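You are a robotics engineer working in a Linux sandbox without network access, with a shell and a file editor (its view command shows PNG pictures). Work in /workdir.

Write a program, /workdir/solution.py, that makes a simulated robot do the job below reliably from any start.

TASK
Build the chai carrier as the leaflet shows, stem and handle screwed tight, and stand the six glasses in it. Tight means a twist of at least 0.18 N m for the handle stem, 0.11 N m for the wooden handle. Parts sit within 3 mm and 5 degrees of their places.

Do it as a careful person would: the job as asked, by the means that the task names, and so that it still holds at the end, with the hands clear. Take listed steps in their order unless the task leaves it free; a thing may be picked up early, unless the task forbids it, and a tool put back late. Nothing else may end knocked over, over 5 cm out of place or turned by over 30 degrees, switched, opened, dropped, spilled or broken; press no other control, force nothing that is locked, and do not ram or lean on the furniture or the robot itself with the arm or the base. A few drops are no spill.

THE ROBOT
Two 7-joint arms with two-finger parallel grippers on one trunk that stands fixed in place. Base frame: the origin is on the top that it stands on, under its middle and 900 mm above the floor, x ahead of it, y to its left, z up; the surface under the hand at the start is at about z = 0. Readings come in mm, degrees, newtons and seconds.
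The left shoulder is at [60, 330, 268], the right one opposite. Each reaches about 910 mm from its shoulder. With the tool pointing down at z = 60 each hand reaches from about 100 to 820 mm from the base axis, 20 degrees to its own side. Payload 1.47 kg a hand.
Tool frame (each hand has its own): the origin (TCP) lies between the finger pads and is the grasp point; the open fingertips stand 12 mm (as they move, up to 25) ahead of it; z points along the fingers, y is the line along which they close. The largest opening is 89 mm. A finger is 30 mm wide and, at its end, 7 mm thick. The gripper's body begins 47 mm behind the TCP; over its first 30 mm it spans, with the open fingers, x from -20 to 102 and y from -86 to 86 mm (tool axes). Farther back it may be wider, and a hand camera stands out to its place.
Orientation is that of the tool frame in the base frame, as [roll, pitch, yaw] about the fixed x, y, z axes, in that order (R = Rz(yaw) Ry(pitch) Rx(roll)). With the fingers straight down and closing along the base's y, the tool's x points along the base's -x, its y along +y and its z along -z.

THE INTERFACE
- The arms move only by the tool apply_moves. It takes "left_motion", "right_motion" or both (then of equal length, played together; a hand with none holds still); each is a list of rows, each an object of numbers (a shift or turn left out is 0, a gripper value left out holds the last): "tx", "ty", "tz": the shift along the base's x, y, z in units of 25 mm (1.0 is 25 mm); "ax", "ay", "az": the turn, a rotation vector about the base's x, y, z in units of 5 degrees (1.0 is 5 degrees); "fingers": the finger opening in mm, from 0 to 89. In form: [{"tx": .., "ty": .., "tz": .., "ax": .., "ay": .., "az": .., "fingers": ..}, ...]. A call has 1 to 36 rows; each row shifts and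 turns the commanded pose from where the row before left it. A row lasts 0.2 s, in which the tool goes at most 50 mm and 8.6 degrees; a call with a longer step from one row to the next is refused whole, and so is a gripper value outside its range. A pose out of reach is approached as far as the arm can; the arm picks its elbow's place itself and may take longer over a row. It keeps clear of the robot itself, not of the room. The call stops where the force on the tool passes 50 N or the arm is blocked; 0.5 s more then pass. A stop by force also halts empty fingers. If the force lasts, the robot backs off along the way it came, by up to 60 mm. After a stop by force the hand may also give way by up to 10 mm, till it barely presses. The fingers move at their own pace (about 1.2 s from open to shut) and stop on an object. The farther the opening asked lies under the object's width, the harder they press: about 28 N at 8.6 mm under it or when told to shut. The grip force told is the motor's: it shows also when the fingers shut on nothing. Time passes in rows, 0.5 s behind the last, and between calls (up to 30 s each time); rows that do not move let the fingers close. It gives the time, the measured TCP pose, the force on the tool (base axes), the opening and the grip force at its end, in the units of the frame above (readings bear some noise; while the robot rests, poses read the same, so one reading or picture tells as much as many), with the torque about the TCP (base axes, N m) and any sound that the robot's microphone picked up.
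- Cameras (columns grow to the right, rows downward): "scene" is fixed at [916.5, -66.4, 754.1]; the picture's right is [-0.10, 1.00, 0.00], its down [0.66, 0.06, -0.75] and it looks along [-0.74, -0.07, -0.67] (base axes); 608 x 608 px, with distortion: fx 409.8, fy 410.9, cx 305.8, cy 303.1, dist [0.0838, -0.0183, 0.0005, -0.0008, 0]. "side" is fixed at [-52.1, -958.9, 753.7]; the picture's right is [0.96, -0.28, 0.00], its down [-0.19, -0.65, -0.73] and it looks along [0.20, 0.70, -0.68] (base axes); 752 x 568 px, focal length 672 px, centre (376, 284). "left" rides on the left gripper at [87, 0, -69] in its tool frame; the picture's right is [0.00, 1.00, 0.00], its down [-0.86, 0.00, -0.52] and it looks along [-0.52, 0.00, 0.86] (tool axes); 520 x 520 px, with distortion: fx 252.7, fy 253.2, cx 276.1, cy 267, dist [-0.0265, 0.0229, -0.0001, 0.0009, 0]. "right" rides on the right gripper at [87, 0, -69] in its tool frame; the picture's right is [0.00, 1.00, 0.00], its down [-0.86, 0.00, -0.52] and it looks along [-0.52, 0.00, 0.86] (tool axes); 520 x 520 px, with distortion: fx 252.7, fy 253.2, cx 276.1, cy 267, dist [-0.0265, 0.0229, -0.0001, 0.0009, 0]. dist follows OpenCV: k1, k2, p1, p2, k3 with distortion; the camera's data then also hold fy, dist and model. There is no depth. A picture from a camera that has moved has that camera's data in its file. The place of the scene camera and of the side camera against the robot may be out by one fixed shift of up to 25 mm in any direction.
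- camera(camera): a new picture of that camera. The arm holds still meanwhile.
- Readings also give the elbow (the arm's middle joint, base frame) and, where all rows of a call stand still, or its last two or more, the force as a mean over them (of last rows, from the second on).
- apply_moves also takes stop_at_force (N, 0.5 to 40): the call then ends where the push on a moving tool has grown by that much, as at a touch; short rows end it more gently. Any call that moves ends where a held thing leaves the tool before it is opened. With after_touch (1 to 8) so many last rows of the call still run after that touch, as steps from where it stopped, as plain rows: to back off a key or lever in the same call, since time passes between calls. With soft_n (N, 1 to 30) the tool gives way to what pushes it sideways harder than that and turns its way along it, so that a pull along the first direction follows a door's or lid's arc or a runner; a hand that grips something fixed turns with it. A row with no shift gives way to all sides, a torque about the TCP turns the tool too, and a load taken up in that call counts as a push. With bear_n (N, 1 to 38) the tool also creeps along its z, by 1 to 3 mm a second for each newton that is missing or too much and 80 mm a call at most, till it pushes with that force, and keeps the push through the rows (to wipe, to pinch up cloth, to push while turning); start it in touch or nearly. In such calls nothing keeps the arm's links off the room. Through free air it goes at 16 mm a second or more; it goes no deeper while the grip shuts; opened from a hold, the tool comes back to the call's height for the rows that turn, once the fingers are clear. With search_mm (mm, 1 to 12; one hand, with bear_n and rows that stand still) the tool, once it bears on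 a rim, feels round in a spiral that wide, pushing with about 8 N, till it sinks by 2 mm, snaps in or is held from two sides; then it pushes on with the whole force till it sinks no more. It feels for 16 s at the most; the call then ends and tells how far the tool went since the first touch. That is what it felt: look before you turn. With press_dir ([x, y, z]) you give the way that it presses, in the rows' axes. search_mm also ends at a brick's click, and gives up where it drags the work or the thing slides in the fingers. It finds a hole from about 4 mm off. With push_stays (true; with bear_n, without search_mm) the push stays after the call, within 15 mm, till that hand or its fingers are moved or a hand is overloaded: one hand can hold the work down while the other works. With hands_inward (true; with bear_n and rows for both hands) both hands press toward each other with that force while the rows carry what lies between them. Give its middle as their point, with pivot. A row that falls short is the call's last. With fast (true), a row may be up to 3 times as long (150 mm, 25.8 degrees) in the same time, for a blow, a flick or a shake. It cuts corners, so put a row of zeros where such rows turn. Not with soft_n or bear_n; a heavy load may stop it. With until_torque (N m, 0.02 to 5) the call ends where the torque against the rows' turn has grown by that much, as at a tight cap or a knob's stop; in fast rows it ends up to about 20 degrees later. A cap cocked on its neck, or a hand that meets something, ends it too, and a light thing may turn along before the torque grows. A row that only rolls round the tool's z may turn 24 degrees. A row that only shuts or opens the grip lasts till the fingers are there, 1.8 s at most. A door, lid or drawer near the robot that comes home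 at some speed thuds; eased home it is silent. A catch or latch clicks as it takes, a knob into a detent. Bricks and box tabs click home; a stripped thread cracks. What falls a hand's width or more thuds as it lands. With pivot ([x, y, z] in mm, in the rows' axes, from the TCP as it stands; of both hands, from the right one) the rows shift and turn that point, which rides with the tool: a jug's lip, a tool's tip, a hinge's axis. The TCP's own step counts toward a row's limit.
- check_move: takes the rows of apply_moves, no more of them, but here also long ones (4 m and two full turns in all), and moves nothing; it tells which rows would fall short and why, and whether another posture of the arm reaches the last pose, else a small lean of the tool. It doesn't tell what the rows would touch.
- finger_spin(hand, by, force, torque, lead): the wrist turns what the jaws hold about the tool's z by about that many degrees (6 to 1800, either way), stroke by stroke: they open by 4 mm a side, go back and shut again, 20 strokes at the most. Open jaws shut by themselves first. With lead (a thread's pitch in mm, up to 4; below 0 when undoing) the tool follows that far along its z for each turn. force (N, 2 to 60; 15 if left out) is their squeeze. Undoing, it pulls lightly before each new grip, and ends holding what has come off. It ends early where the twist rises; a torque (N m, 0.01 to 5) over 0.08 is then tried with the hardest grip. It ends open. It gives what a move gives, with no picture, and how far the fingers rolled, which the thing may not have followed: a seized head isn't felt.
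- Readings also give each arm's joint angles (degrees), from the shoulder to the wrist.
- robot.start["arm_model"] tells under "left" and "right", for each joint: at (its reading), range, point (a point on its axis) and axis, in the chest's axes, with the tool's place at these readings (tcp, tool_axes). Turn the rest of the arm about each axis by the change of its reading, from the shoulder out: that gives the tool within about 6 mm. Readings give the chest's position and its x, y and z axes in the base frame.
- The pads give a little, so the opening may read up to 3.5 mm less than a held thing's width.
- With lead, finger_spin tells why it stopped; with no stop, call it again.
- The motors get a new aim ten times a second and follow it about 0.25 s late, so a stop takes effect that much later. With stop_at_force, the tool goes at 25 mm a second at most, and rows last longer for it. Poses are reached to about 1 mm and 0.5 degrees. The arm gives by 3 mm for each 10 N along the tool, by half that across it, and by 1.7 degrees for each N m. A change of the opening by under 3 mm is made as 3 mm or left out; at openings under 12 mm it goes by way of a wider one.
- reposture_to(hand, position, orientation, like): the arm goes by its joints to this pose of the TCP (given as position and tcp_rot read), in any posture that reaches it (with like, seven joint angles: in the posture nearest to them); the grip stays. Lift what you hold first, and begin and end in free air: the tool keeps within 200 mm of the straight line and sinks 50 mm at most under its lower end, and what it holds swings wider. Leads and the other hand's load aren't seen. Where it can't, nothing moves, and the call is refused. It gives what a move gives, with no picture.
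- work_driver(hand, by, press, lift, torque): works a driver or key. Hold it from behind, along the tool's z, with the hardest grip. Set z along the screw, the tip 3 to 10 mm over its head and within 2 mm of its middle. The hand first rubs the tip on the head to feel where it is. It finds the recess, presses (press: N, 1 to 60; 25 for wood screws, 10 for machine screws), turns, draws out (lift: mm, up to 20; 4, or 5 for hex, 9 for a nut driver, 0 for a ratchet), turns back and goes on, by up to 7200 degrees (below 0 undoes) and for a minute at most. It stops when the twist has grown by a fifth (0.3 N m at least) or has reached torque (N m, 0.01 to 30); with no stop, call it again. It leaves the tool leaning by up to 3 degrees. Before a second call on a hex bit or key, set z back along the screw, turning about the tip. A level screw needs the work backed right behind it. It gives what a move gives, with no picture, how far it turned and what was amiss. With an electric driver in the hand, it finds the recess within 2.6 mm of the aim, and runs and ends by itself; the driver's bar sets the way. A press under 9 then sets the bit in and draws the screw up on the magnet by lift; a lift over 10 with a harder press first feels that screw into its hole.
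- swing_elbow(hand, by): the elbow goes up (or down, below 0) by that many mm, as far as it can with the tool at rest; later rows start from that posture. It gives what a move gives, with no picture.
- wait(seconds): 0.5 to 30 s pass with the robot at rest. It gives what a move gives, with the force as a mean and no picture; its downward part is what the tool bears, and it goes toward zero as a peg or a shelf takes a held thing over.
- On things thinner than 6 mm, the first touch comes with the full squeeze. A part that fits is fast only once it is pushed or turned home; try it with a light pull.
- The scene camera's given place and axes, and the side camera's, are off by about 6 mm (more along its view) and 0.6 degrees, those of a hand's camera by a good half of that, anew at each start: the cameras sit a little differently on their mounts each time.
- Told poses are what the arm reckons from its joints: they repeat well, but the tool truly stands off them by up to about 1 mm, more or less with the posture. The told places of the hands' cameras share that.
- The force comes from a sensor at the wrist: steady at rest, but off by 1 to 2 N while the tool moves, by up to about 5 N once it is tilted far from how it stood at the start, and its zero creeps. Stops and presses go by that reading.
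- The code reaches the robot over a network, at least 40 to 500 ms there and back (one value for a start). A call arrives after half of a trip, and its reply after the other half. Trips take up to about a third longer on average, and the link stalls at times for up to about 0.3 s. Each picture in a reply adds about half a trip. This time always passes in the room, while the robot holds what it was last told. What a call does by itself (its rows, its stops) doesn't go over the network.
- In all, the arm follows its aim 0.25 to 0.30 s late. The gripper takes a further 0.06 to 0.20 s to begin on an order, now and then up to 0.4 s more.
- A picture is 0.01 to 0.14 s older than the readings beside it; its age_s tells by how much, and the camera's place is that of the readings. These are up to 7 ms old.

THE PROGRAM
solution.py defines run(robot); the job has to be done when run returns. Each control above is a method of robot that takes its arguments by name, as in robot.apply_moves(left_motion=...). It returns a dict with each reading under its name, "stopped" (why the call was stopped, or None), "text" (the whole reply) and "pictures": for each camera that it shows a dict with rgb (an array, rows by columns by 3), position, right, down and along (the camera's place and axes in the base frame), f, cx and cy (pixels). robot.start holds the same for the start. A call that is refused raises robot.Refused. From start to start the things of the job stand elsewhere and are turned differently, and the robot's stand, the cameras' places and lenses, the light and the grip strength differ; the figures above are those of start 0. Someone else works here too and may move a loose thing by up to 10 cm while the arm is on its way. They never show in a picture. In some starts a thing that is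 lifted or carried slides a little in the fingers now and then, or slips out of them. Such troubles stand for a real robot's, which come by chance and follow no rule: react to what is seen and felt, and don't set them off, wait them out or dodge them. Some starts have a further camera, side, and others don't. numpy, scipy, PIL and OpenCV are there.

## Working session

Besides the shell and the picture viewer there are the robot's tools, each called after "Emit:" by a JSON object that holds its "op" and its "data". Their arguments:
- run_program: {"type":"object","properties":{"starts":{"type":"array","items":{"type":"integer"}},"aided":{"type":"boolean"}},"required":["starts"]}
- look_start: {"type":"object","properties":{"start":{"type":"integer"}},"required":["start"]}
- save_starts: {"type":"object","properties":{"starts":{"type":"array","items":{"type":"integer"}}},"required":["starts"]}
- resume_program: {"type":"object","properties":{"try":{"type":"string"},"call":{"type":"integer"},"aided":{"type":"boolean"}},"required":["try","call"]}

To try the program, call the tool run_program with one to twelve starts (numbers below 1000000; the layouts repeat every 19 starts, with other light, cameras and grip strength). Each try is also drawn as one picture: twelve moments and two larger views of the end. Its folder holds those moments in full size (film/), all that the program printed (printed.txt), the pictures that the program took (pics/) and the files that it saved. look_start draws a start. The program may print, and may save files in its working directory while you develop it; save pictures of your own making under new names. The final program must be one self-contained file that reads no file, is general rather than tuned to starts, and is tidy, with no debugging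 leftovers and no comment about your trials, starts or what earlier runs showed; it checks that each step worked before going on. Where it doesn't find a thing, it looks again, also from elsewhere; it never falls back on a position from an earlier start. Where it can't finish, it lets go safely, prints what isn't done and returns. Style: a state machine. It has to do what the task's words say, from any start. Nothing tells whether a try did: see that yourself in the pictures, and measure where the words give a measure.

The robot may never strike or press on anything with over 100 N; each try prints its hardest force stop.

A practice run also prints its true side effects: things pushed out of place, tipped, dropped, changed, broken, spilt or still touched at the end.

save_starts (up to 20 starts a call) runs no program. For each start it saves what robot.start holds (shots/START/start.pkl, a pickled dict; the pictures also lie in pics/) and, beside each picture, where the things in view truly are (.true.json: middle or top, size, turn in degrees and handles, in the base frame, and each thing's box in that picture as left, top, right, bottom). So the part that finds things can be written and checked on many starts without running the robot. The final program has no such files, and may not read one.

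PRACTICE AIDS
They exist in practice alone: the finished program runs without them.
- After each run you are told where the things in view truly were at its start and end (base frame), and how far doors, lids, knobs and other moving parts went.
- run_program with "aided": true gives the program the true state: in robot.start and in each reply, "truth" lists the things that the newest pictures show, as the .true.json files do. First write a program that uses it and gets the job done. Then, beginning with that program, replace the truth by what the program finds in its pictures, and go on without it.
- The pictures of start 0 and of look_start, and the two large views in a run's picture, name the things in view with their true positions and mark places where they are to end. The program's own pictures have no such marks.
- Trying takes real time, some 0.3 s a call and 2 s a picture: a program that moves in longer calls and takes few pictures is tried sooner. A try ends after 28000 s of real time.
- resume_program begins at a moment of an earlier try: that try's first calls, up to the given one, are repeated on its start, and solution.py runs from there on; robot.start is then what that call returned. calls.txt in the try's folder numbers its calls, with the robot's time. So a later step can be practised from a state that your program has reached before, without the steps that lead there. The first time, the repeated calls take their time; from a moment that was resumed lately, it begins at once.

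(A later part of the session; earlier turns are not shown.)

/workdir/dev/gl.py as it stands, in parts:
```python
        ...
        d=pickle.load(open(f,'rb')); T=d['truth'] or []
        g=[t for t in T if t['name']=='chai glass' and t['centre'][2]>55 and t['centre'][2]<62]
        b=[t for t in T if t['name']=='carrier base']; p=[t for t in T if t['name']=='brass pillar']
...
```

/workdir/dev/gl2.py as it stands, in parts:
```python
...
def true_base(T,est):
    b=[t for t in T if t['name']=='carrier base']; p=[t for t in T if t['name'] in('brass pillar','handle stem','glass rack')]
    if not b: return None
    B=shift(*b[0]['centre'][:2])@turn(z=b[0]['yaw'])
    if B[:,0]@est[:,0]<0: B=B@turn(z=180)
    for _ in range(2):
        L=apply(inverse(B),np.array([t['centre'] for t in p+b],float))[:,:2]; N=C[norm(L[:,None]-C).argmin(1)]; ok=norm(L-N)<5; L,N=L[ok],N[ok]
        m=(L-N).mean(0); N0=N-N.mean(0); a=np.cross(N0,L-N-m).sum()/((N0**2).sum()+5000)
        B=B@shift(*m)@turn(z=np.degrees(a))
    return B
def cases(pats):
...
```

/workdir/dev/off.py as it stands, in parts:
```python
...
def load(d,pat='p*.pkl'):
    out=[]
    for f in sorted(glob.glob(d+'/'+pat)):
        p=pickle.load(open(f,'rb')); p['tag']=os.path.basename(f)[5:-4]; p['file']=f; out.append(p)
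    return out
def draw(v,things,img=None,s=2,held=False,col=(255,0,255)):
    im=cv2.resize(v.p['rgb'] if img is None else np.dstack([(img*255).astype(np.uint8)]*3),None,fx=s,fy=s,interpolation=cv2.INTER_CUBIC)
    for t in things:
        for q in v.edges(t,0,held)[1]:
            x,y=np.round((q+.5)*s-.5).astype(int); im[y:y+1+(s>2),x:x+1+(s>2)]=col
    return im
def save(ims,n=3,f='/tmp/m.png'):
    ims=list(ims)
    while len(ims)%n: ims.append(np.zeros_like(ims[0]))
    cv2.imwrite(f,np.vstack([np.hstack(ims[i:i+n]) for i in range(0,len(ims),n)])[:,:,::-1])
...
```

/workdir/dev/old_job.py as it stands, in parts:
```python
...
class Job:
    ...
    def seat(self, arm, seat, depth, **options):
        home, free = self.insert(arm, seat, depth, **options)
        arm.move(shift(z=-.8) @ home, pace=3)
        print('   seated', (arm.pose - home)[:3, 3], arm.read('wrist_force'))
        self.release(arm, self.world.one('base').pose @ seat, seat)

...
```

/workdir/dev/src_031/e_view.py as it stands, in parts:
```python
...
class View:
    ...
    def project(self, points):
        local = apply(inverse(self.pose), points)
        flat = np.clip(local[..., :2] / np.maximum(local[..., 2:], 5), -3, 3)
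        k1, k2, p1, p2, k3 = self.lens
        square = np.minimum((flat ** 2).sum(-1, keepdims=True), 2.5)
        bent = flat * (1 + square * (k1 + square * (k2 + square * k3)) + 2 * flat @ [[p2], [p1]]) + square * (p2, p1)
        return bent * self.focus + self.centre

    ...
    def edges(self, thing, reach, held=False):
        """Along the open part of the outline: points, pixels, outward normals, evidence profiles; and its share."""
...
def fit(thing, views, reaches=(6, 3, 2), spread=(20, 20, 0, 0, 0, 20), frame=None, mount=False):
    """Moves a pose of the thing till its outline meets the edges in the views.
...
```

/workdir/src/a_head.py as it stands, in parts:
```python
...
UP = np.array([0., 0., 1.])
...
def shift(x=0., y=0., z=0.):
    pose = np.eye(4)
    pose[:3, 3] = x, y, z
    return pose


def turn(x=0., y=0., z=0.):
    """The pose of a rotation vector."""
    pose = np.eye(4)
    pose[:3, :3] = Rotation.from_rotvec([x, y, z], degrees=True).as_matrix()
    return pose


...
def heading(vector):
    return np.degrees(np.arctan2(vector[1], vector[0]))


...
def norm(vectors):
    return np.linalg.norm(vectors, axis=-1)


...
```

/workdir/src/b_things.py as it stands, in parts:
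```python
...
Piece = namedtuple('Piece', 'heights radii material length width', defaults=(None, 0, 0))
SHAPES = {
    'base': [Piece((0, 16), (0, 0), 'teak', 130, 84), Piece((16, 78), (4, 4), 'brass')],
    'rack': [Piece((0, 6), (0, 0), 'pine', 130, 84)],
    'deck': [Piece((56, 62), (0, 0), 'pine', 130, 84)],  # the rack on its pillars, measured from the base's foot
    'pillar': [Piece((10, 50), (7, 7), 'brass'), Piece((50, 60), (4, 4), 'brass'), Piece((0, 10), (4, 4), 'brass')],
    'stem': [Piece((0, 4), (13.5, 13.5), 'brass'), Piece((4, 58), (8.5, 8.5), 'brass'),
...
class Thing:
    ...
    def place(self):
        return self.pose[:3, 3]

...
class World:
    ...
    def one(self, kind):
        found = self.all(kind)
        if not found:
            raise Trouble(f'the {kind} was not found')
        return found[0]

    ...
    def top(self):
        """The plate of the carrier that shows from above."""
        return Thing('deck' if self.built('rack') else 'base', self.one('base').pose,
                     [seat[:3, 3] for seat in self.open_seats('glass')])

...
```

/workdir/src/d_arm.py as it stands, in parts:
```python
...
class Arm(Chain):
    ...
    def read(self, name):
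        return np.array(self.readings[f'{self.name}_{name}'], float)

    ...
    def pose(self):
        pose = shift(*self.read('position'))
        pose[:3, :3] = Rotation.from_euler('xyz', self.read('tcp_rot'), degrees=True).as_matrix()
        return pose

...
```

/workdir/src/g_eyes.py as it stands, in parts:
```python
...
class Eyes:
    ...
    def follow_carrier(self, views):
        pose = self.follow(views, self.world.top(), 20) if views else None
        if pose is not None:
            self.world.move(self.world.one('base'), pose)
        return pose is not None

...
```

```bash
cd /workdir && export OMP_NUM_THREADS=1 OPENBLAS_NUM_THREADS=1 && cat > /tmp/g3.py <<'E'
__name__='x'; exec(open('/workdir/dev/gl2.py').read())
ims=[]
for n,(name,w,v,g,true,before) in enumerate(cases(['035_*'])):
    if n%12!=3: continue
    e=Eyes(None,w,None); e.follow_carrier([v]); b=Thing('brim',g.pose); pose,score,_=fit(b,[v],(3,2,2),(2,2,0,0,0,4))
    c=v.project(g.place[None]+70*UP)[0].round().astype(int); s=4
    for img in None,np.clip(v.evidence['veil']*.5+.5,0,1):
        im=draw(v,[Thing('brim',pose),w.top()],img,s); ims.append(im[(c[1]-55)*s:(c[1]+55)*s,(c[0]-55)*s:(c[0]+55)*s])
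    print(name,true,(pose-b.pose)[:2,3])
save(ims,4)
E
python /tmp/g3.py
```

```text
035_start191/p053 [-0.7 -1.2] [-1.3 -0.1]
035_start193/p052 [-0.6  0.7] [-0.1  0.5]
035_start199/p051 [ 2.6 -0.3] [ 1.9 -0.2]
035_start202/p061 [ 1.6 -1.3] [ 0.6 -1.3]
035_start204/p045 [-0.1  1.1] [-0.8  0.6]
035_start207/p044 [ 1.7 -0.2] [0.4 0.7]
```

View /tmp/m.png

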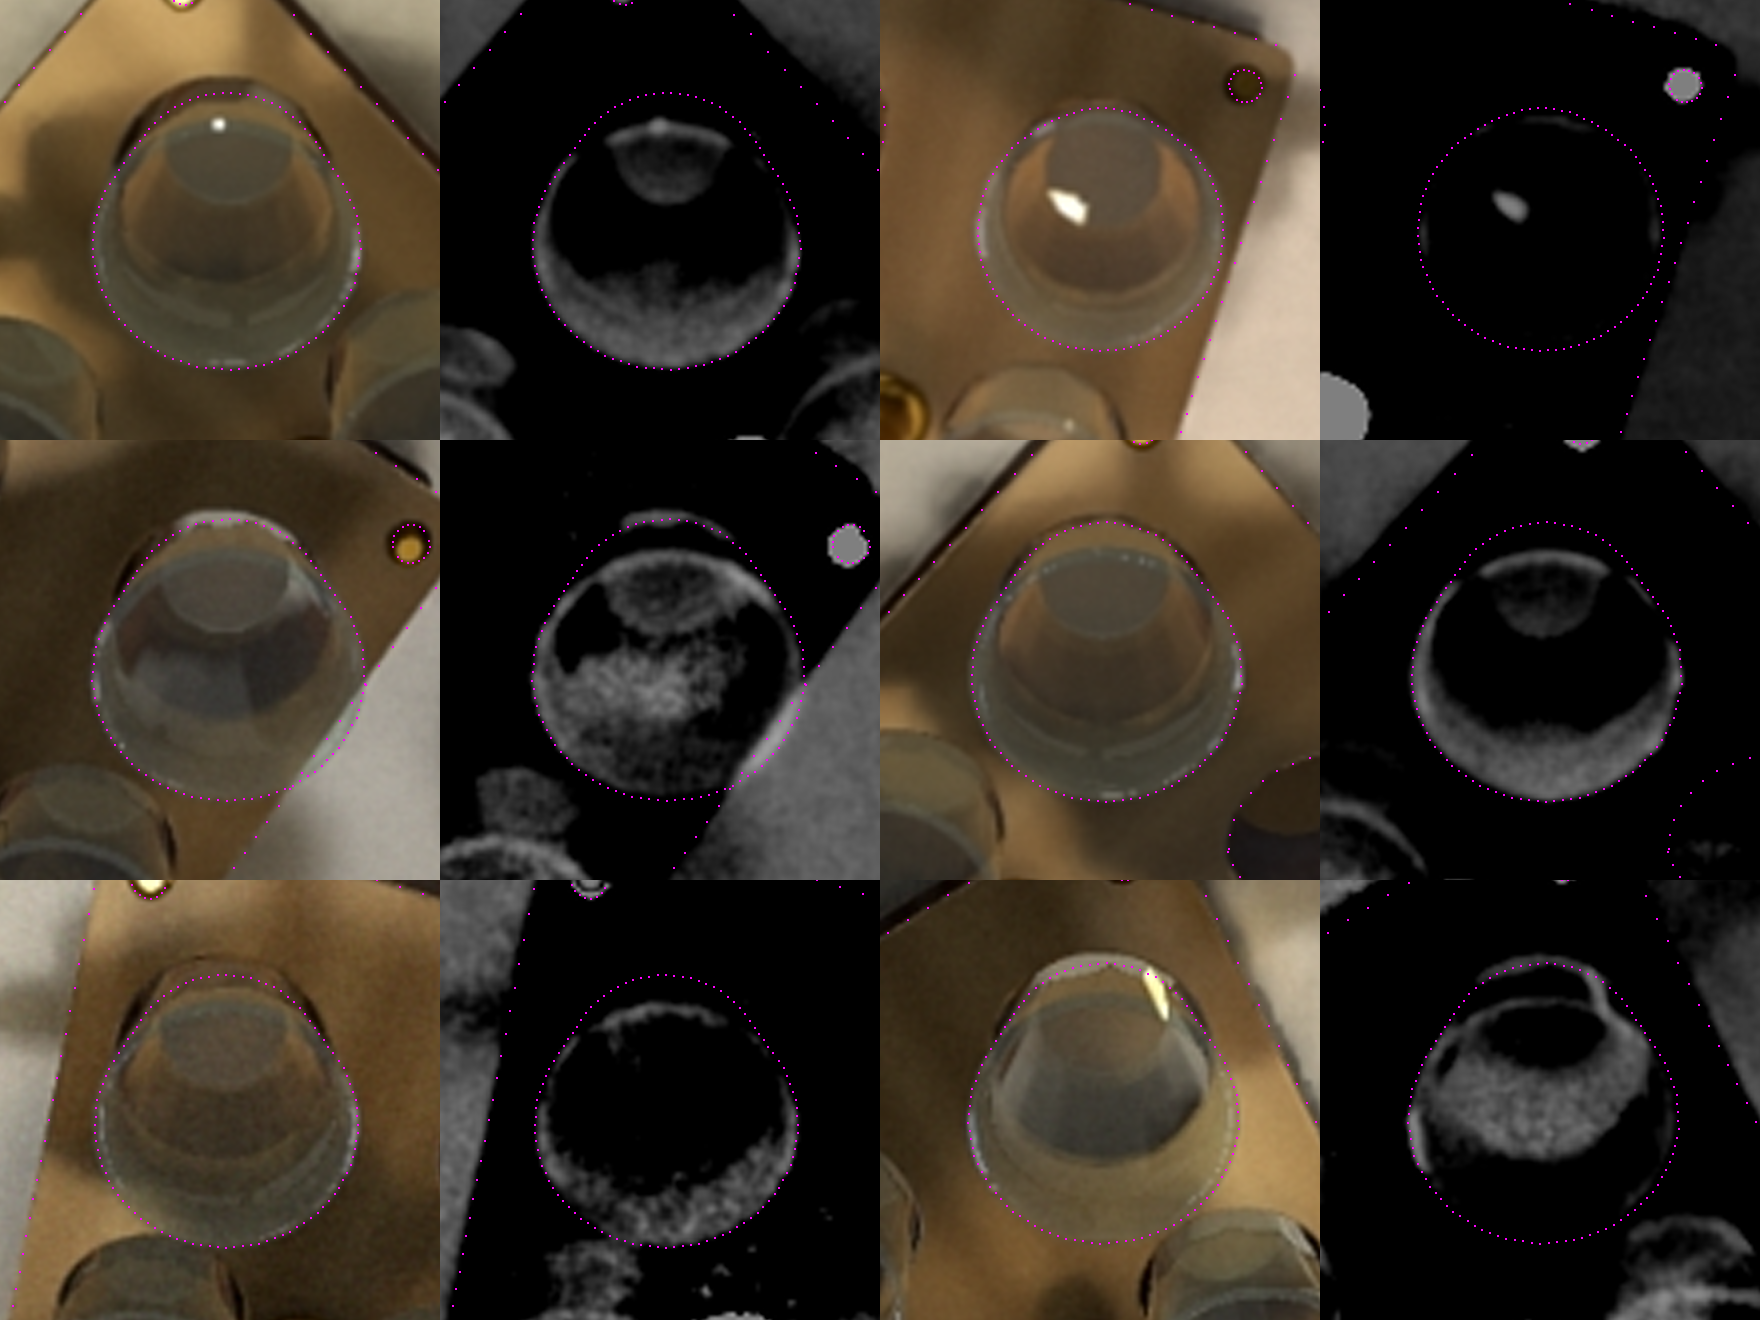

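```bash
cd /workdir && export OMP_NUM_THREADS=1 OPENBLAS_NUM_THREADS=1 && cat > /tmp/g4.py <<'E'
__name__='x'; exec(open('/workdir/dev/gl2.py').read())
np.set_printoptions(precision=2)
CS=list(cases(['035_*','031_*','030_*']))
for name,w,v,g,true,b in CS: Eyes(None,w,None).follow_carrier([v])
for shape in [((48,85),(25,29)),((84,85),(29,29)),((84,85),(28.5,28.5)),((80,85),(28.5,29)),((70,85),(27.4,29))]:
  for reaches in (3,2,2),(4,2,2,2):
    SHAPES['brim']=[Piece(*shape,'veil')]; R=[]
    for name,w,v,g,true,before in CS:
        b=Thing('brim',g.pose); pose,score,_=fit(b,[v],reaches,(2,2,0,0,0,4))
        est=(pose-b.pose)[:2,3]; X=v.p['tool'][:2,:2]; X=X/norm(X.T); R.append(np.r_[true@X,est@X,score])
    R=np.array(R); D=R[:,2:4]-R[:,:2]
    print(shape,reaches,'diff mean',D.mean(0),'sd',D.std(0),'max',np.sort(norm(D))[-4:],'score',np.percentile(R[:,4],[0,5,50]))
E
python /tmp/g4.py
```

```text
((48, 85), (25, 29)) (3, 2, 2) diff mean [-0.66  0.08] sd [0.6  0.66] max [2.16 2.24 2.32 3.33] score [0.31 0.38 0.61]
((48, 85), (25, 29)) (4, 2, 2, 2) diff mean [-0.67  0.08] sd [0.59 0.66] max [2.13 2.24 2.32 3.22] score [0.31 0.38 0.61]
((84, 85), (29, 29)) (3, 2, 2) diff mean [-0.53  0.08] sd [0.63 0.69] max [2.07 2.37 2.9  3.17] score [0.42 0.49 0.71]
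((84, 85), (29, 29)) (4, 2, 2, 2) diff mean [-0.53  0.08] sd [0.63 0.69] max [2.07 2.37 2.9  3.17] score [0.42 0.49 0.71]
((84, 85), (28.5, 28.5)) (3, 2, 2) diff mean [-0.37  0.07] sd [0.66 0.75] max [2.07 2.3  2.65 3.03] score [0.37 0.43 0.63]
((84, 85), (28.5, 28.5)) (4, 2, 2, 2) diff mean [-0.4   0.07] sd [0.65 0.75] max [2.08 2.34 2.64 3.03] score [0.37 0.43 0.62]
((80, 85), (28.5, 29)) (3, 2, 2) diff mean [-0.82  0.07] sd [0.74 0.69] max [2.65 2.68 3.18 4.02] score [0.41 0.47 0.7 ]
((80, 85), (28.5, 29)) (4, 2, 2, 2) diff mean [-0.84  0.08] sd [0.76 0.69] max [2.67 2.82 3.22 4.06] score [0.41 0.47 0.7 ]
((70, 85), (27.4, 29)) (3, 2, 2) diff mean [-0.72  0.08] sd [0.69 0.69] max [2.45 2.58 3.16 3.84] score [0.31 0.39 0.64]
((70, 85), (27.4, 29)) (4, 2, 2, 2) diff mean [-0.73  0.08] sd [0.7  0.69] max [2.46 2.56 3.17 4.25] score [0.31 0.38 0.64]
```

```bash
cd /workdir && export OMP_NUM_THREADS=1 OPENBLAS_NUM_THREADS=1 && cat > /tmp/g5.py <<'E'
__name__='x'; exec(open('/workdir/dev/gl2.py').read())
np.set_printoptions(precision=2)
CS=list(cases(['035_*','031_*','030_*']))
for name,w,v,g,true,b in CS: Eyes(None,w,None).follow_carrier([v])
SHAPES['brim']=[Piece((84,85),(29,29),'veil')]
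for spread in [(5,5,0,0,0,5),(5,5,3,0,0,5),(5,5,3,.5,.5,5),(5,5,3,2,2,5)]:
  for hole in 0,1:
    R=[];Z=[]
    for name,w,v,g,true,before in CS:
        top=w.top()
        if hole: top.pads=top.pads+[g.seat[:3,3]]
        deck=fit(top,[v],(3,2,2),spread).pose; Z.append(deck[2,3])
        b=Thing('brim',deck@g.seat); pose,score,_=fit(b,[v],(3,2,2),(2,2,0,0,0,4))
        est=(pose-b.pose)[:2,3]; X=v.p['tool'][:2,:2]; X=X/norm(X.T); R.append(np.r_[true@X,est@X,score])
    R=np.array(R); D=R[:,2:4]-R[:,:2]
    print(spread,hole,'diff mean',D.mean(0),'sd',D.std(0),'max',np.sort(norm(D))[-4:],'z %.2f %.2f'%(np.mean(Z),np.std(Z)),[CS[i][0] for i in np.argsort(norm(D))[-2:]])
E
python /tmp/g5.py
```

```text
(5, 5, 0, 0, 0, 5) 0 diff mean [-0.53  0.08] sd [0.63 0.69] max [2.07 2.38 2.9  3.17] z 0.00 0.00 ['035_start191/p050', '035_start205/p044']
(5, 5, 0, 0, 0, 5) 1 diff mean [-0.5   0.08] sd [0.63 0.69] max [2.03 2.34 2.94 3.16] z 0.00 0.00 ['035_start191/p050', '035_start205/p044']
(5, 5, 3, 0, 0, 5) 0 diff mean [-0.56  0.08] sd [0.65 0.71] max [2.44 2.56 2.85 3.02] z -0.09 0.60 ['035_start205/p044', '035_start191/p050']
(5, 5, 3, 0, 0, 5) 1 diff mean [-0.54  0.08] sd [0.64 0.71] max [2.37 2.41 2.84 3.02] z -0.09 0.58 ['035_start205/p044', '035_start191/p050']
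(5, 5, 3, 0.5, 0.5, 5) 0 diff mean [-0.55  0.09] sd [0.61 0.85] max [2.7  3.16 3.28 3.49] z -0.04 0.60 ['035_start191/p059', '035_start193/p055']
(5, 5, 3, 0.5, 0.5, 5) 1 diff mean [-0.5   0.08] sd [0.61 0.84] max [2.57 2.77 3.15 3.4 ] z -0.02 0.59 ['035_start191/p059', '035_start193/p055']
(5, 5, 3, 2, 2, 5) 0 diff mean [-0.53  0.09] sd [0.66 0.93] max [3.25 3.49 3.51 3.7 ] z -0.01 0.63 ['035_start191/p059', '035_start193/p055']
(5, 5, 3, 2, 2, 5) 1 diff mean [-0.44  0.09] sd [0.68 0.91] max [2.83 3.2  3.38 3.6 ] z 0.05 0.65 ['035_start191/p059', '035_start193/p055']
```

```bash
cd /workdir && export OMP_NUM_THREADS=1 OPENBLAS_NUM_THREADS=1 && cat > /tmp/g6.py <<'E'
__name__='x'; exec(open('/workdir/dev/gl2.py').read())
SHAPES['brim']=[Piece((84,85),(29,29),'veil')]
ims=[]
for n,(name,w,v,g,true,before) in enumerate(cases(['035_start191','035_start205'])):
    e=Eyes(None,w,None); e.follow_carrier([v]); b=Thing('brim',g.pose); pose,score,_=fit(b,[v],(3,2,2),(2,2,0,0,0,4))
    B=true_base(v.p['truth'],w.one('base').pose)
    print(name,'true',true,'est',(pose-b.pose)[:2,3],'base true-est',(B-w.one('base').pose)[:2,3],'yaw %.2f'%(heading(B[:,0])-heading(w.one('base').pose[:,0])),'lean %.0f'%np.degrees(np.arccos(-v.p['tool'][2,2])),v.p['arm'],[t['name'][:7] for t in v.p['truth'] if 'pillar' in t['name']].__len__())
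    if name[4:] in('start205/p044','start191/p050'):
        im=draw(v,[Thing('brim',pose),w.top()],None,2); ims.append(im[:900])
save(ims,2)
E
python /tmp/g6.py
```

```text
035_start191/p044 true [ 1.1 -0.7] est [ 0.5 -0.8] base true-est [-1.2  2.1] yaw 0.24 lean 0 right 4
035_start191/p047 true [ 2.4 -0.5] est [ 1.3 -0.1] base true-est [-1.1  2. ] yaw 0.30 lean 0 right 4
035_start191/p050 true [ 0.6 -3. ] est [-1.1 -0.7] base true-est [-0.3  1.2] yaw 0.23 lean 30 left 4
035_start191/p053 true [-0.7 -1.2] est [-1.2 -0.1] base true-est [0.  1.5] yaw 0.30 lean 0 left 4
035_start191/p056 true [1.2 0.1] est [-0.1  0.1] base true-est [-1.5  2.5] yaw 0.33 lean 0 right 4
035_start191/p059 true [-1.1 -2.1] est [-0.5 -0.4] base true-est [0.9 1.7] yaw 0.23 lean 0 left 4
035_start205/p034 true [-2.1 -2. ] est [-1.6 -2.2] base true-est [-1.6  1.7] yaw -0.22 lean 0 right 4
035_start205/p044 true [1.3 2.3] est [-1.4  0.6] base true-est [-0.1  0.2] yaw -0.16 lean 0 left 4
035_start205/p047 true [2.  0.5] est [0.2 0.9] base true-est [-1.4 -0.2] yaw 0.16 lean 0 right 4
035_start205/p050 true [ 1.7 -0.6] est [-0.7 -0.6] base true-est [-1.  -0.2] yaw -0.18 lean 15 left 4
035_start205/p053 true [ 2.4 -1.1] est [ 1.2 -1. ] base true-est [-1.4  1.1] yaw -0.25 lean 0 right 4
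035_start205/p056 true [1.1 1.8] est [0.8 3.3] base true-est [-0.9  1.7] yaw -0.86 lean 30 right 4
```

View /tmp/m.png

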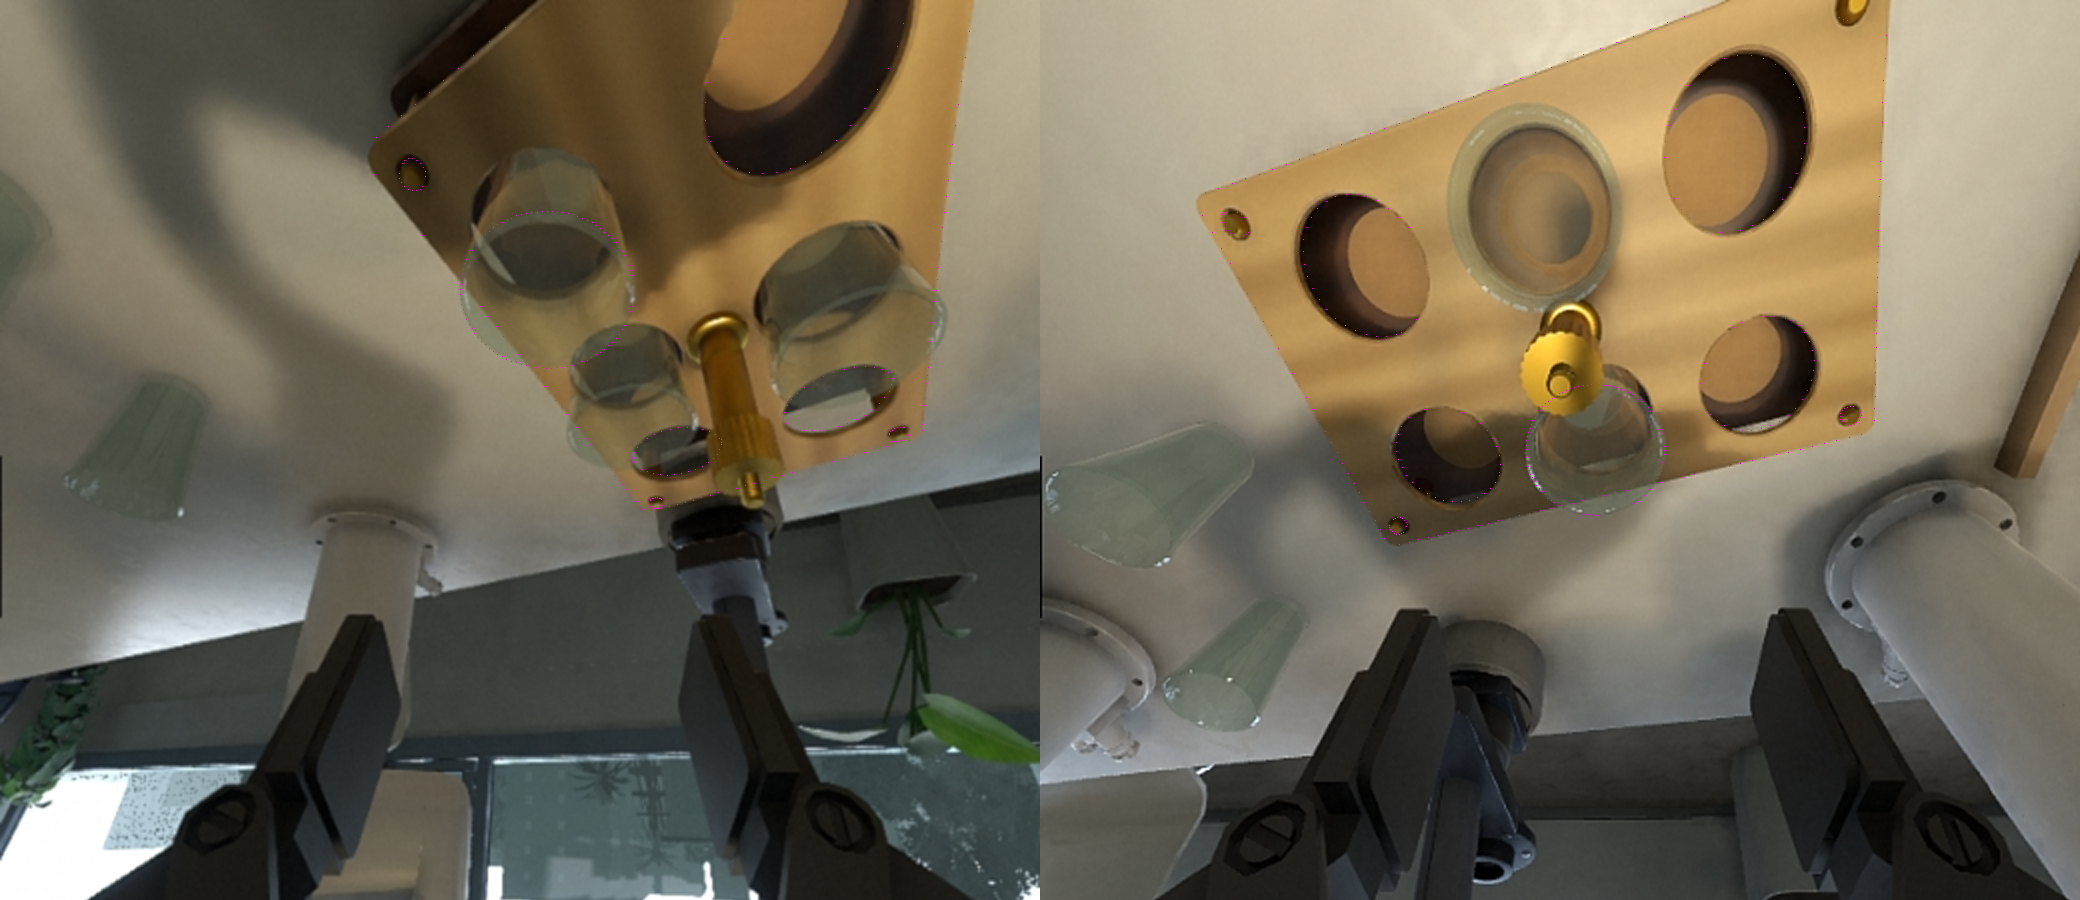

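```bash
cd /workdir && export OMP_NUM_THREADS=1 OPENBLAS_NUM_THREADS=1 && cat > /tmp/g7.py <<'E'
__name__='x'; exec(open('/workdir/dev/gl2.py').read())
SHAPES['brim']=[Piece((84,85),(29,29),'veil')]
ims=[]
for n,(name,w,v,g,true,before) in enumerate(cases(['035_start191','035_start205'])):
    if name[4:] not in('start205/p044','start191/p050','start205/p050'): continue
    e=Eyes(None,w,None); e.follow_carrier([v]); b=Thing('brim',g.pose); pose,score,_=fit(b,[v],(3,2,2),(2,2,0,0,0,4))
    top=w.top(); top.pads=top.pads+[g.seat[:3,3]]
    s=5; c=v.project(g.place[None]+70*UP)[0].round().astype(int)
    im=draw(v,[Thing('brim',pose),top],None,s)
    for q in v.edges(Thing('brim',shift(*true)@g.pose),0)[1]:
        x,y=np.round((q+.5)*s-.5).astype(int); im[y:y+2,x:x+2]=(0,255,255)
    ims.append(im[(c[1]-62)*s:(c[1]+62)*s,(c[0]-62)*s:(c[0]+62)*s])
    print(name,v.p['mount'][:3,3],Rotation.from_matrix(v.p['mount'][:3,:3]).as_rotvec(degrees=True),[(t['name'],t['centre'],t['yaw'],t['size']) for t in v.p['truth'] if t['name'] in('glass rack','carrier base') or t['name']=='chai glass' and norm((t['centre']-g.place)[:2])<9])
save(ims,3)
E
python /tmp/g7.py
```

```text
035_start191/p050 [ 3.6 -0.1 -0.6] [-0.  -0.   0.1] [('carrier base', [218.0, -34.0, 39.0], -176.0, [260.0, 168.0, 78.0]), ('glass rack', [218.0, -35.0, 59.0], 4.0, [260.0, 168.0, 6.0]), ('chai glass', [293.0, 12.0, 59.0], -1.0, [58.0, 57.0, 85.0])]
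035_start205/p044 [0.  3.1 7.2] [-0.  -0.4 -0.1] [('carrier base', [256.0, -116.0, 39.0], -83.0, [260.0, 168.0, 78.0]), ('glass rack', [257.0, -116.0, 59.0], 97.0, [260.0, 168.0, 6.0]), ('chai glass', [214.0, -119.0, 60.0], 145.0, [58.0, 57.0, 85.0])]
035_start205/p050 [0.  3.1 7.2] [-0.  -0.4 -0.1] [('carrier base', [256.0, -116.0, 39.0], -83.0, [260.0, 168.0, 78.0]), ('glass rack', [257.0, -116.0, 59.0], 97.0, [260.0, 168.0, 6.0]), ('chai glass', [311.0, -189.0, 59.0], -64.0, [58.0, 57.0, 85.0])]
```

View /tmp/m.png

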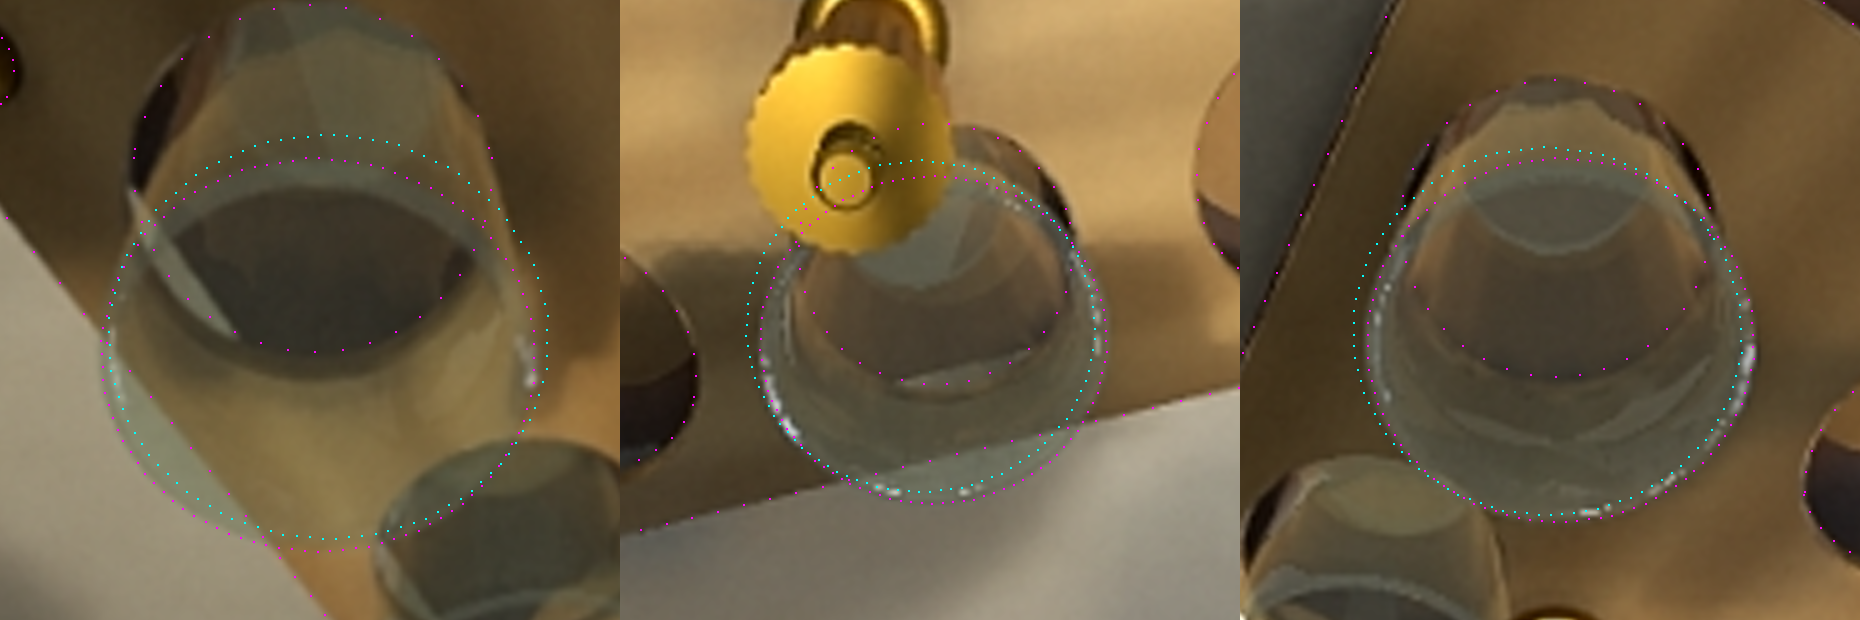

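```bash
cd /workdir && export OMP_NUM_THREADS=1 OPENBLAS_NUM_THREADS=1 && cat > /tmp/g8.py <<'E'
__name__='x'; exec(open('/workdir/dev/gl2.py').read())
np.set_printoptions(precision=2)
SHAPES['brim']=[Piece((84,85),(29,29),'veil')]
R=[];A=[]
for name,w,v,g,true,before in cases(['035_*','031_*','030_*']):
    Eyes(None,w,None).follow_carrier([v])
    b=Thing('brim',g.pose); pose,score,_=fit(b,[v],(3,2,2),(2,2,0,0,0,4))
    d=(pose-b.pose)[:2,3]-true; t=[t for t in v.p['truth'] if t['name']=='chai glass' and norm((t['centre']-g.place)[:2])<9][0]
    G=turn(z=t['yaw'])[:2,:2]; X=v.p['tool'][:2,:2]; X=X/norm(X.T); rad=(g.place-w.one('base').place)[:2]; rad/=norm(rad); Rr=np.c_[rad,[-rad[1],rad[0]]]
    rk=[t for t in v.p['truth'] if t['name']=='glass rack'][0]; B=true_base(v.p['truth'],w.one('base').pose)
    R.append(np.r_[d@G,d@X,d@Rr,d,(rk['centre']-B[:3,3])[:2],v.p['arm']=='left']); A.append(name[:12])
R=np.array(R); A=np.array(A)
for i,n in enumerate(('glass','tool','radial','base')): print(n,R[:,2*i:2*i+2].mean(0),R[:,2*i:2*i+2].std(0))
print('corr with rack offset',np.corrcoef(R[:,6],R[:,8])[0,1],np.corrcoef(R[:,7],R[:,9])[0,1])
for a in sorted(set(A)):
    print(a,*[('LR'[1-l],R[(A==a)&(R[:,10]==l),2:4].mean(0).round(1),R[(A==a)&(R[:,10]==l),2:4].std(0).round(1)) for l in (0,1) if ((A==a)&(R[:,10]==l)).any()],R[A==a,6:8].mean(0).round(1))
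E
python /tmp/g8.py | sed 's/array//g'
```

```text
glass [-0.04  0.12] [0.68 0.82]
tool [-0.53  0.08] [0.63 0.69]
radial [-0.11  0.02] [0.75 0.76]
base [-0.47  0.15] [0.68 0.68]
corr with rack offset -0.2747076092845304 -0.2745835216700695
030_start107 ('R', ([-0.4,  0.2]), ([0.5, 0.4])) [-0.4  0. ]
031_start108 ('R', ([-0.1,  0.5]), ([0.2, 0.5])) ('L', ([-0.6, -0.5]), ([0.2, 0.6])) [-0.1  0.4]
031_start109 ('R', ([-0. ,  0.2]), ([0.4, 0.4])) ('L', ([-0.8,  0.2]), ([0. , 0.4])) [-0.1  0.3]
031_start110 ('R', ([-0.3, -0.1]), ([0.5, 0.4])) ('L', ([0.2, 0.4]), ([0.5, 0.4])) [-0.2 -0.5]
031_start111 ('R', ([-0.1,  0.2]), ([0.3, 0.4])) ('L', ([-0.7,  0.1]), ([0.8, 0.5])) [-0.  -0.2]
031_start113 ('R', ([-0.8, -0.3]), ([0.5, 0.8])) ('L', ([-1.1, -0.2]), ([0.4, 0.4])) [-0.5  0.8]
031_start117 ('R', ([-0.6, -0.1]), ([0.5, 0.2])) ('L', ([-0.7,  0.6]), ([0.5, 0.1])) [ 0.2 -0. ]
031_start122 ('R', ([-0.7,  0.2]), ([0.3, 0.4])) ('L', ([-0.2,  0.4]), ([0.1, 0.5])) [-0.1 -0. ]
031_start123 ('R', ([-0.6, -0.3]), ([0.4, 0.2])) ('L', ([-0.5,  0.5]), ([0.5, 0.5])) [-0.8  0.1]
031_start134 ('R', ([-0.6,  0.5]), ([0., 0.])) ('L', ([-0.4,  0.6]), ([0.4, 0.2])) [-0.4 -0.2]
035_start191 ('R', ([-0.5, -0.7]), ([0.6, 0.3])) ('L', ([-1.8, -0.4]), ([0.6, 0.8])) [-0.8  0.9]
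035_start192 ('R', ([-0.6, -0.4]), ([0.5, 0.8])) [-0.6  0.6]
035_start193 ('R', ([-0.4,  0.1]), ([0.1, 0.3])) ('L', ([-1. ,  0.4]), ([0.6, 0.3])) [-0.3  0.5]
035_start195 ('R', ([-0.6, -0.4]), ([0., 0.])) ('L', ([-1.1,  0.5]), ([0.4, 0.8])) [-1.3 -0. ]
035_start199 ('R', ([-0.4, -0. ]), ([0.4, 0.7])) ('L', ([-0.4,  1.1]), ([0.3, 0.5])) [-0.7 -0. ]
035_start200 ('R', ([-0.8,  0. ]), ([0.7, 0.5])) ('L', ([-1.3,  0.1]), ([0.1, 0.2])) [-0.7  0.5]
035_start202 ('R', ([ 0.1, -0.2]), ([0.5, 0.7])) [-0.2  0.5]
035_start203 ('R', ([-0.1,  0. ]), ([0.1, 0.2])) ('L', ([-0.5,  0.5]), ([0.3, 0.2])) [-0.4 -0.2]
035_start204 ('R', ([-0.1, -0.6]), ([0.1, 0.1])) ('L', ([0.2, 0.4]), ([0.6, 0.4])) [-0.3 -0.4]
035_start205 ('R', ([-0.4, -0.9]), ([0.8, 0.6])) ('L', ([-1.9,  2. ]), ([0.5, 0.1])) [-1.3  0. ]
035_start207 ('R', ([-0.3, -0.3]), ([0.4, 0.8])) ('L', ([-0.1,  0. ]), ([0., 0.])) [-0.7  0.2]
035_start208 ('R', ([-0.5,  0.2]), ([0.3, 0.5])) ('L', ([-1.3, -0.3]), ([0. , 0.2])) [-0.6  0. ]
```

```bash
cd /workdir && python - <<'E'
import pickle,glob,numpy as np
for f in sorted(glob.glob('runs/035_start205/p0[45]*.pkl'))[2:]:
    d=pickle.load(open(f,'rb'))
    print(f[-16:],d['arm'],d['clock'],[(t['name'][:6],t['centre'],t['tilt']) for t in d['truth'] if t['name'] in('glass rack',) or t['name']=='chai glass' and (abs(t['centre'][1]+119)<9 and t['centre'][0]<230 or abs(t['centre'][1]+189)<9 and t['centre'][0]>290)])
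E
awk '$1>505 && $1<535' runs/035_start205/log.txt | cut -c1-170; awk '$1>510 && $1<530' runs/035_start205/moves.txt | cut -c1-170
```

```text
5/p042_grasp.pkl left 506.4 [('glass ', [257.0, -116.0, 59.0], 0)]
5/p043_carry.pkl left 519.9 [('glass ', [257.0, -116.0, 59.0], 0), ('chai g', [215.0, -121.0, 200.0], 3)]
p044_confirm.pkl left 529.2 [('glass ', [257.0, -116.0, 59.0], 0), ('chai g', [214.0, -119.0, 60.0], 3)]
5/p045_grasp.pkl right 544.7 [('glass ', [257.0, -116.0, 59.0], 0), ('chai g', [214.0, -119.0, 60.0], 3)]
5/p046_carry.pkl right 556.1 [('glass ', [257.0, -116.0, 59.0], 0), ('chai g', [214.0, -119.0, 60.0], 3)]
p047_confirm.pkl right 565.4 [('glass ', [257.0, -116.0, 59.0], 0), ('chai g', [214.0, -119.0, 60.0], 3)]
5/p048_grasp.pkl left 578.8 [('glass ', [257.0, -116.0, 59.0], 0), ('chai g', [214.0, -119.0, 60.0], 3)]
5/p049_carry.pkl left 591.7 [('glass ', [257.0, -116.0, 59.0], 0), ('chai g', [311.0, -190.0, 201.0], 0), ('chai g', [214.0, -119.0, 60.0], 3)]
p050_confirm.pkl left 601.0 [('glass ', [257.0, -116.0, 59.0], 0), ('chai g', [311.0, -189.0, 59.0], 0), ('chai g', [214.0, -119.0, 60.0], 3)]
5/p051_grasp.pkl right 618.2 [('glass ', [257.0, -116.0, 59.0], 0), ('chai g', [311.0, -189.0, 59.0], 0), ('chai g', [214.0, -119.0, 60.0], 3)]
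5/p052_carry.pkl right 630.9 [('glass ', [257.0, -116.0, 59.0], 0), ('chai g', [311.0, -189.0, 59.0], 0), ('chai g', [214.0, -119.0, 60.0], 3)]
p053_confirm.pkl right 640.1 [('glass ', [257.0, -116.0, 59.0], 0), ('chai g', [311.0, -189.0, 59.0], 0), ('chai g', [214.0, -119.0, 60.0], 3)]
5/p054_grasp.pkl right 648.1 [('glass ', [257.0, -116.0, 59.0], 0), ('chai g', [311.0, -189.0, 59.0], 0), ('chai g', [214.0, -119.0, 60.0], 3)]
5/p055_carry.pkl right 661.2 [('glass ', [257.0, -116.0, 59.0], 0), ('chai g', [311.0, -189.0, 59.0], 0), ('chai g', [214.0, -119.0, 60.0], 3)]
p056_confirm.pkl right 670.3 [('glass ', [257.0, -116.0, 59.0], 0), ('chai g', [311.0, -189.0, 59.0], 0), ('chai g', [214.0, -119.0, 60.0], 3)]
5/p057_grasp.pkl right 675.2 [('glass ', [257.0, -116.0, 59.0], 0), ('chai g', [311.0, -189.0, 59.0], 0), ('chai g', [214.0, -119.0, 60.0], 3)]
5/p058_carry.pkl right 687.5 [('glass ', [257.0, -116.0, 59.0], 0), ('chai g', [311.0, -189.0, 59.0], 0), ('chai g', [214.0, -119.0, 60.0], 3)]
5/p059_carry.pkl right 858.4 [('glass ', [257.0, -115.0, 59.0], 0), ('chai g', [311.0, -188.0, 59.0], 0), ('chai g', [214.0, -119.0, 59.0], 1)]
 506.4   picture 42 grasp
 506.4   follow glass[375.  82.  42.] moved [-2.5  0.6] true-est [ 0.7 -0.7  0.5] yaw 102.0 est 45.4 tilt 0 score 0.43 seen 1.00
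 513.0   grasped w 56.7 hold [-0.3  0.  76.8] F [-0.6 -0.7  0.5] q [ 36.6   1.9   1.8 142.8   0.   35.4  -6.3]
 519.9   picture 43 carry
 519.9   follow deck[ 258. -117.   31.] moved [-1.3  0.8]  score 0.61 seen 0.89
 525.8   lowered 2.2  [0.6 0.3] F [-0.1 -0.5  0.6]
 529.2   picture 44 confirm
 529.2   follow deck[ 257. -116.   31.] moved [0.  0.1]  score 0.62 seen 0.92
 529.2   shows glass[ 213. -122.   58.] True score 0.56 [-1.6  0.6  0. ] true-est [1.2 2.6 1.5] yaw 145.0 est 171.9 tilt 3
 529.2 stand_glass
 529.2 grasp glass[206. 119.  42.] plan(18,right,g0)
 511.5 apply_moves left 9 {'stop_at_force': 7} [372.4  82.4  76.8] w 68.8 F [-0.4 -0.6  0.1] T [0.09, -0.06, 0.0] q [ 36.6   2.    1.8 142.8   0.1  35.4  -6.3]  
 513.0 apply_moves left 1 {} [372.4  82.3  77.1] w 56.7 F [-0.6 -0.7  0.5] T [0.09, -0.07, 0.0] q [ 36.6   1.9   1.8 142.8   0.   35.4  -6.3]  
 514.6 apply_moves left 5 {} [372.1  82.4  96.8] w 56.7 F [-0.3 -0.6 -1.4] T [0.08, -0.05, 0.0] q [ 36.5  -1.    1.9 142.1   0.2  39.   -6.4]  
 516.3 apply_moves left 5 {} [372.4  82.6 235. ] w 56.7 F [ 0.  -0.6 -0.5] T [0.09, 0.0, -0.01] q [ 35.8 -13.6   2.4 130.    0.7  63.8  -6.7]  
 517.7 reposture_to left 0 {} [252.   70.3 348.7] w 56.7 F [-0.1 -0.7 -1.3] T [0.1, 0.0, -0.02] q [ 51.7 -29.9   1.3 124.9   0.7  85.1  -7.3]  
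 519.9 reposture_to left 0 {} [ 214.  -122.9  234.7] w 56.1 F [ 0.1 -0.6 -0.8] T [0.09, 0.01, -0.01] q [ 66.5   1.5   4.8 114.1  -0.4  64.5  63.5]  
 521.8 apply_moves left 5 {} [ 213.3 -121.9  140.9] w 56.1 F [ 0.3 -0.3 -0.8] T [0.04, 0.04, 0.0] q [ 65.9   7.6   5.6 123.   -1.3  49.5  64.1]  
 524.0 apply_moves left 8 {'stop_at_force': 3} [ 213.2 -121.7  100.9] w 56.1 F [-0.3 -0.4 -0.7] T [0.05, -0.04, 0.0] q [ 65.7  11.6   5.7 125.2  -2.   43.2  64.6]  
 525.8 apply_moves left 7 {'stop_at_force': 3} [ 213.4 -121.6   95. ] w 56.1 F [-0.1 -0.5  0.6] T [0.02, -0.04, 0.0] q [ 65.6  12.3   5.8 125.5  -2.1  42.2  64.7] stopped
 527.8 apply_moves left 4 {} [ 213.1 -122.   119.1] w 69.1 F [-0.1 -0.6  0.1] T [0.09, -0.02, 0.0] q [ 65.4   9.7   6.1 124.3  -1.7  46.   64.5]  
 529.2 apply_moves left 4 {} [ 213.2 -121.2  234.8] w 69.1 F [-0.2 -0.5  0.1] T [0.06, -0.05, 0.0] q [ 64.2   1.1   7.1 114.5  -0.1  64.4  63.2]  
```

```bash
cd /workdir && export OMP_NUM_THREADS=1 OPENBLAS_NUM_THREADS=1 && cat > /tmp/g9.py <<'E'
__name__='x'; exec(open('/workdir/dev/gl2.py').read())
from collections import Counter
c=Counter()
for name,w,v,g,true,b in cases(['035_*','031_*','030_*']):
    P=b['tool']@b['hold']; mid=P[:3,3]+42.5*P[:3,2]
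    th=min([t for t in b['truth'] if t['name']=='chai glass'],key=lambda t:norm(t['centre']-mid))
    t=[t for t in v.p['truth'] if t['name']=='chai glass' and norm((t['centre']-g.place)[:2])<9][0]
    c[th['tilt'],t['tilt']]+=1
    if th['tilt']>1 or t['tilt']>0 or norm(true)>2.6: print(name,'lean %.0f'%np.degrees(np.arccos(-v.p['tool'][2,2])),'held tilt',th['tilt'],(th['centre']-mid)@b['tool'][:3,:3],'placed tilt',t['tilt'],t['centre'][2],true,'%.1f'%norm(true))
print(sorted(c.items()))
E
python /tmp/g9.py
```

```text
030_start107/p060 lean 0 held tilt 0 [ 1.9  0.3 -0. ] placed tilt 0 59.0 [2.7 0. ] 2.7
031_start117/p072 lean 0 held tilt 2 [ 1.4 -1.6 -1.9] placed tilt 1 59.0 [ 0.  -2.7] 2.7
035_start191/p050 lean 30 held tilt 2 [ 0.6  0.3 -1.5] placed tilt 1 59.0 [ 0.6 -3. ] 3.1
035_start192/p046 lean 0 held tilt 2 [ 1.   1.6 -1.2] placed tilt 0 59.0 [ 2.9 -2.3] 3.8
035_start192/p063 lean 0 held tilt 3 [-0.6  2.6 -1. ] placed tilt 0 59.0 [-1.7  1.5] 2.2
035_start193/p055 lean 0 held tilt 0 [ 1.  -0.2  0.3] placed tilt 0 59.0 [ 2.4 -2.3] 3.3
035_start202/p067 lean 15 held tilt 0 [ 0.3  0.1 -0.1] placed tilt 0 59.0 [-0.5 -2.7] 2.8
035_start205/p034 lean 0 held tilt 0 [ 3.2  0.1 15.9] placed tilt 0 59.0 [-2.1 -2. ] 2.9
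035_start205/p044 lean 0 held tilt 3 [ 0.9 -1.9  0.4] placed tilt 3 60.0 [1.3 2.3] 2.6
035_start205/p053 lean 0 held tilt 0 [-0.2  0.9 -0.1] placed tilt 0 59.0 [ 2.4 -1.1] 2.7
035_start205/p056 lean 30 held tilt 3 [-1.9 -2.7  0.3] placed tilt 0 59.0 [1.1 1.8] 2.1
[((0, 0), 122), ((1, 0), 3), ((2, 0), 1), ((2, 1), 2), ((3, 0), 2), ((3, 3), 1)]
```

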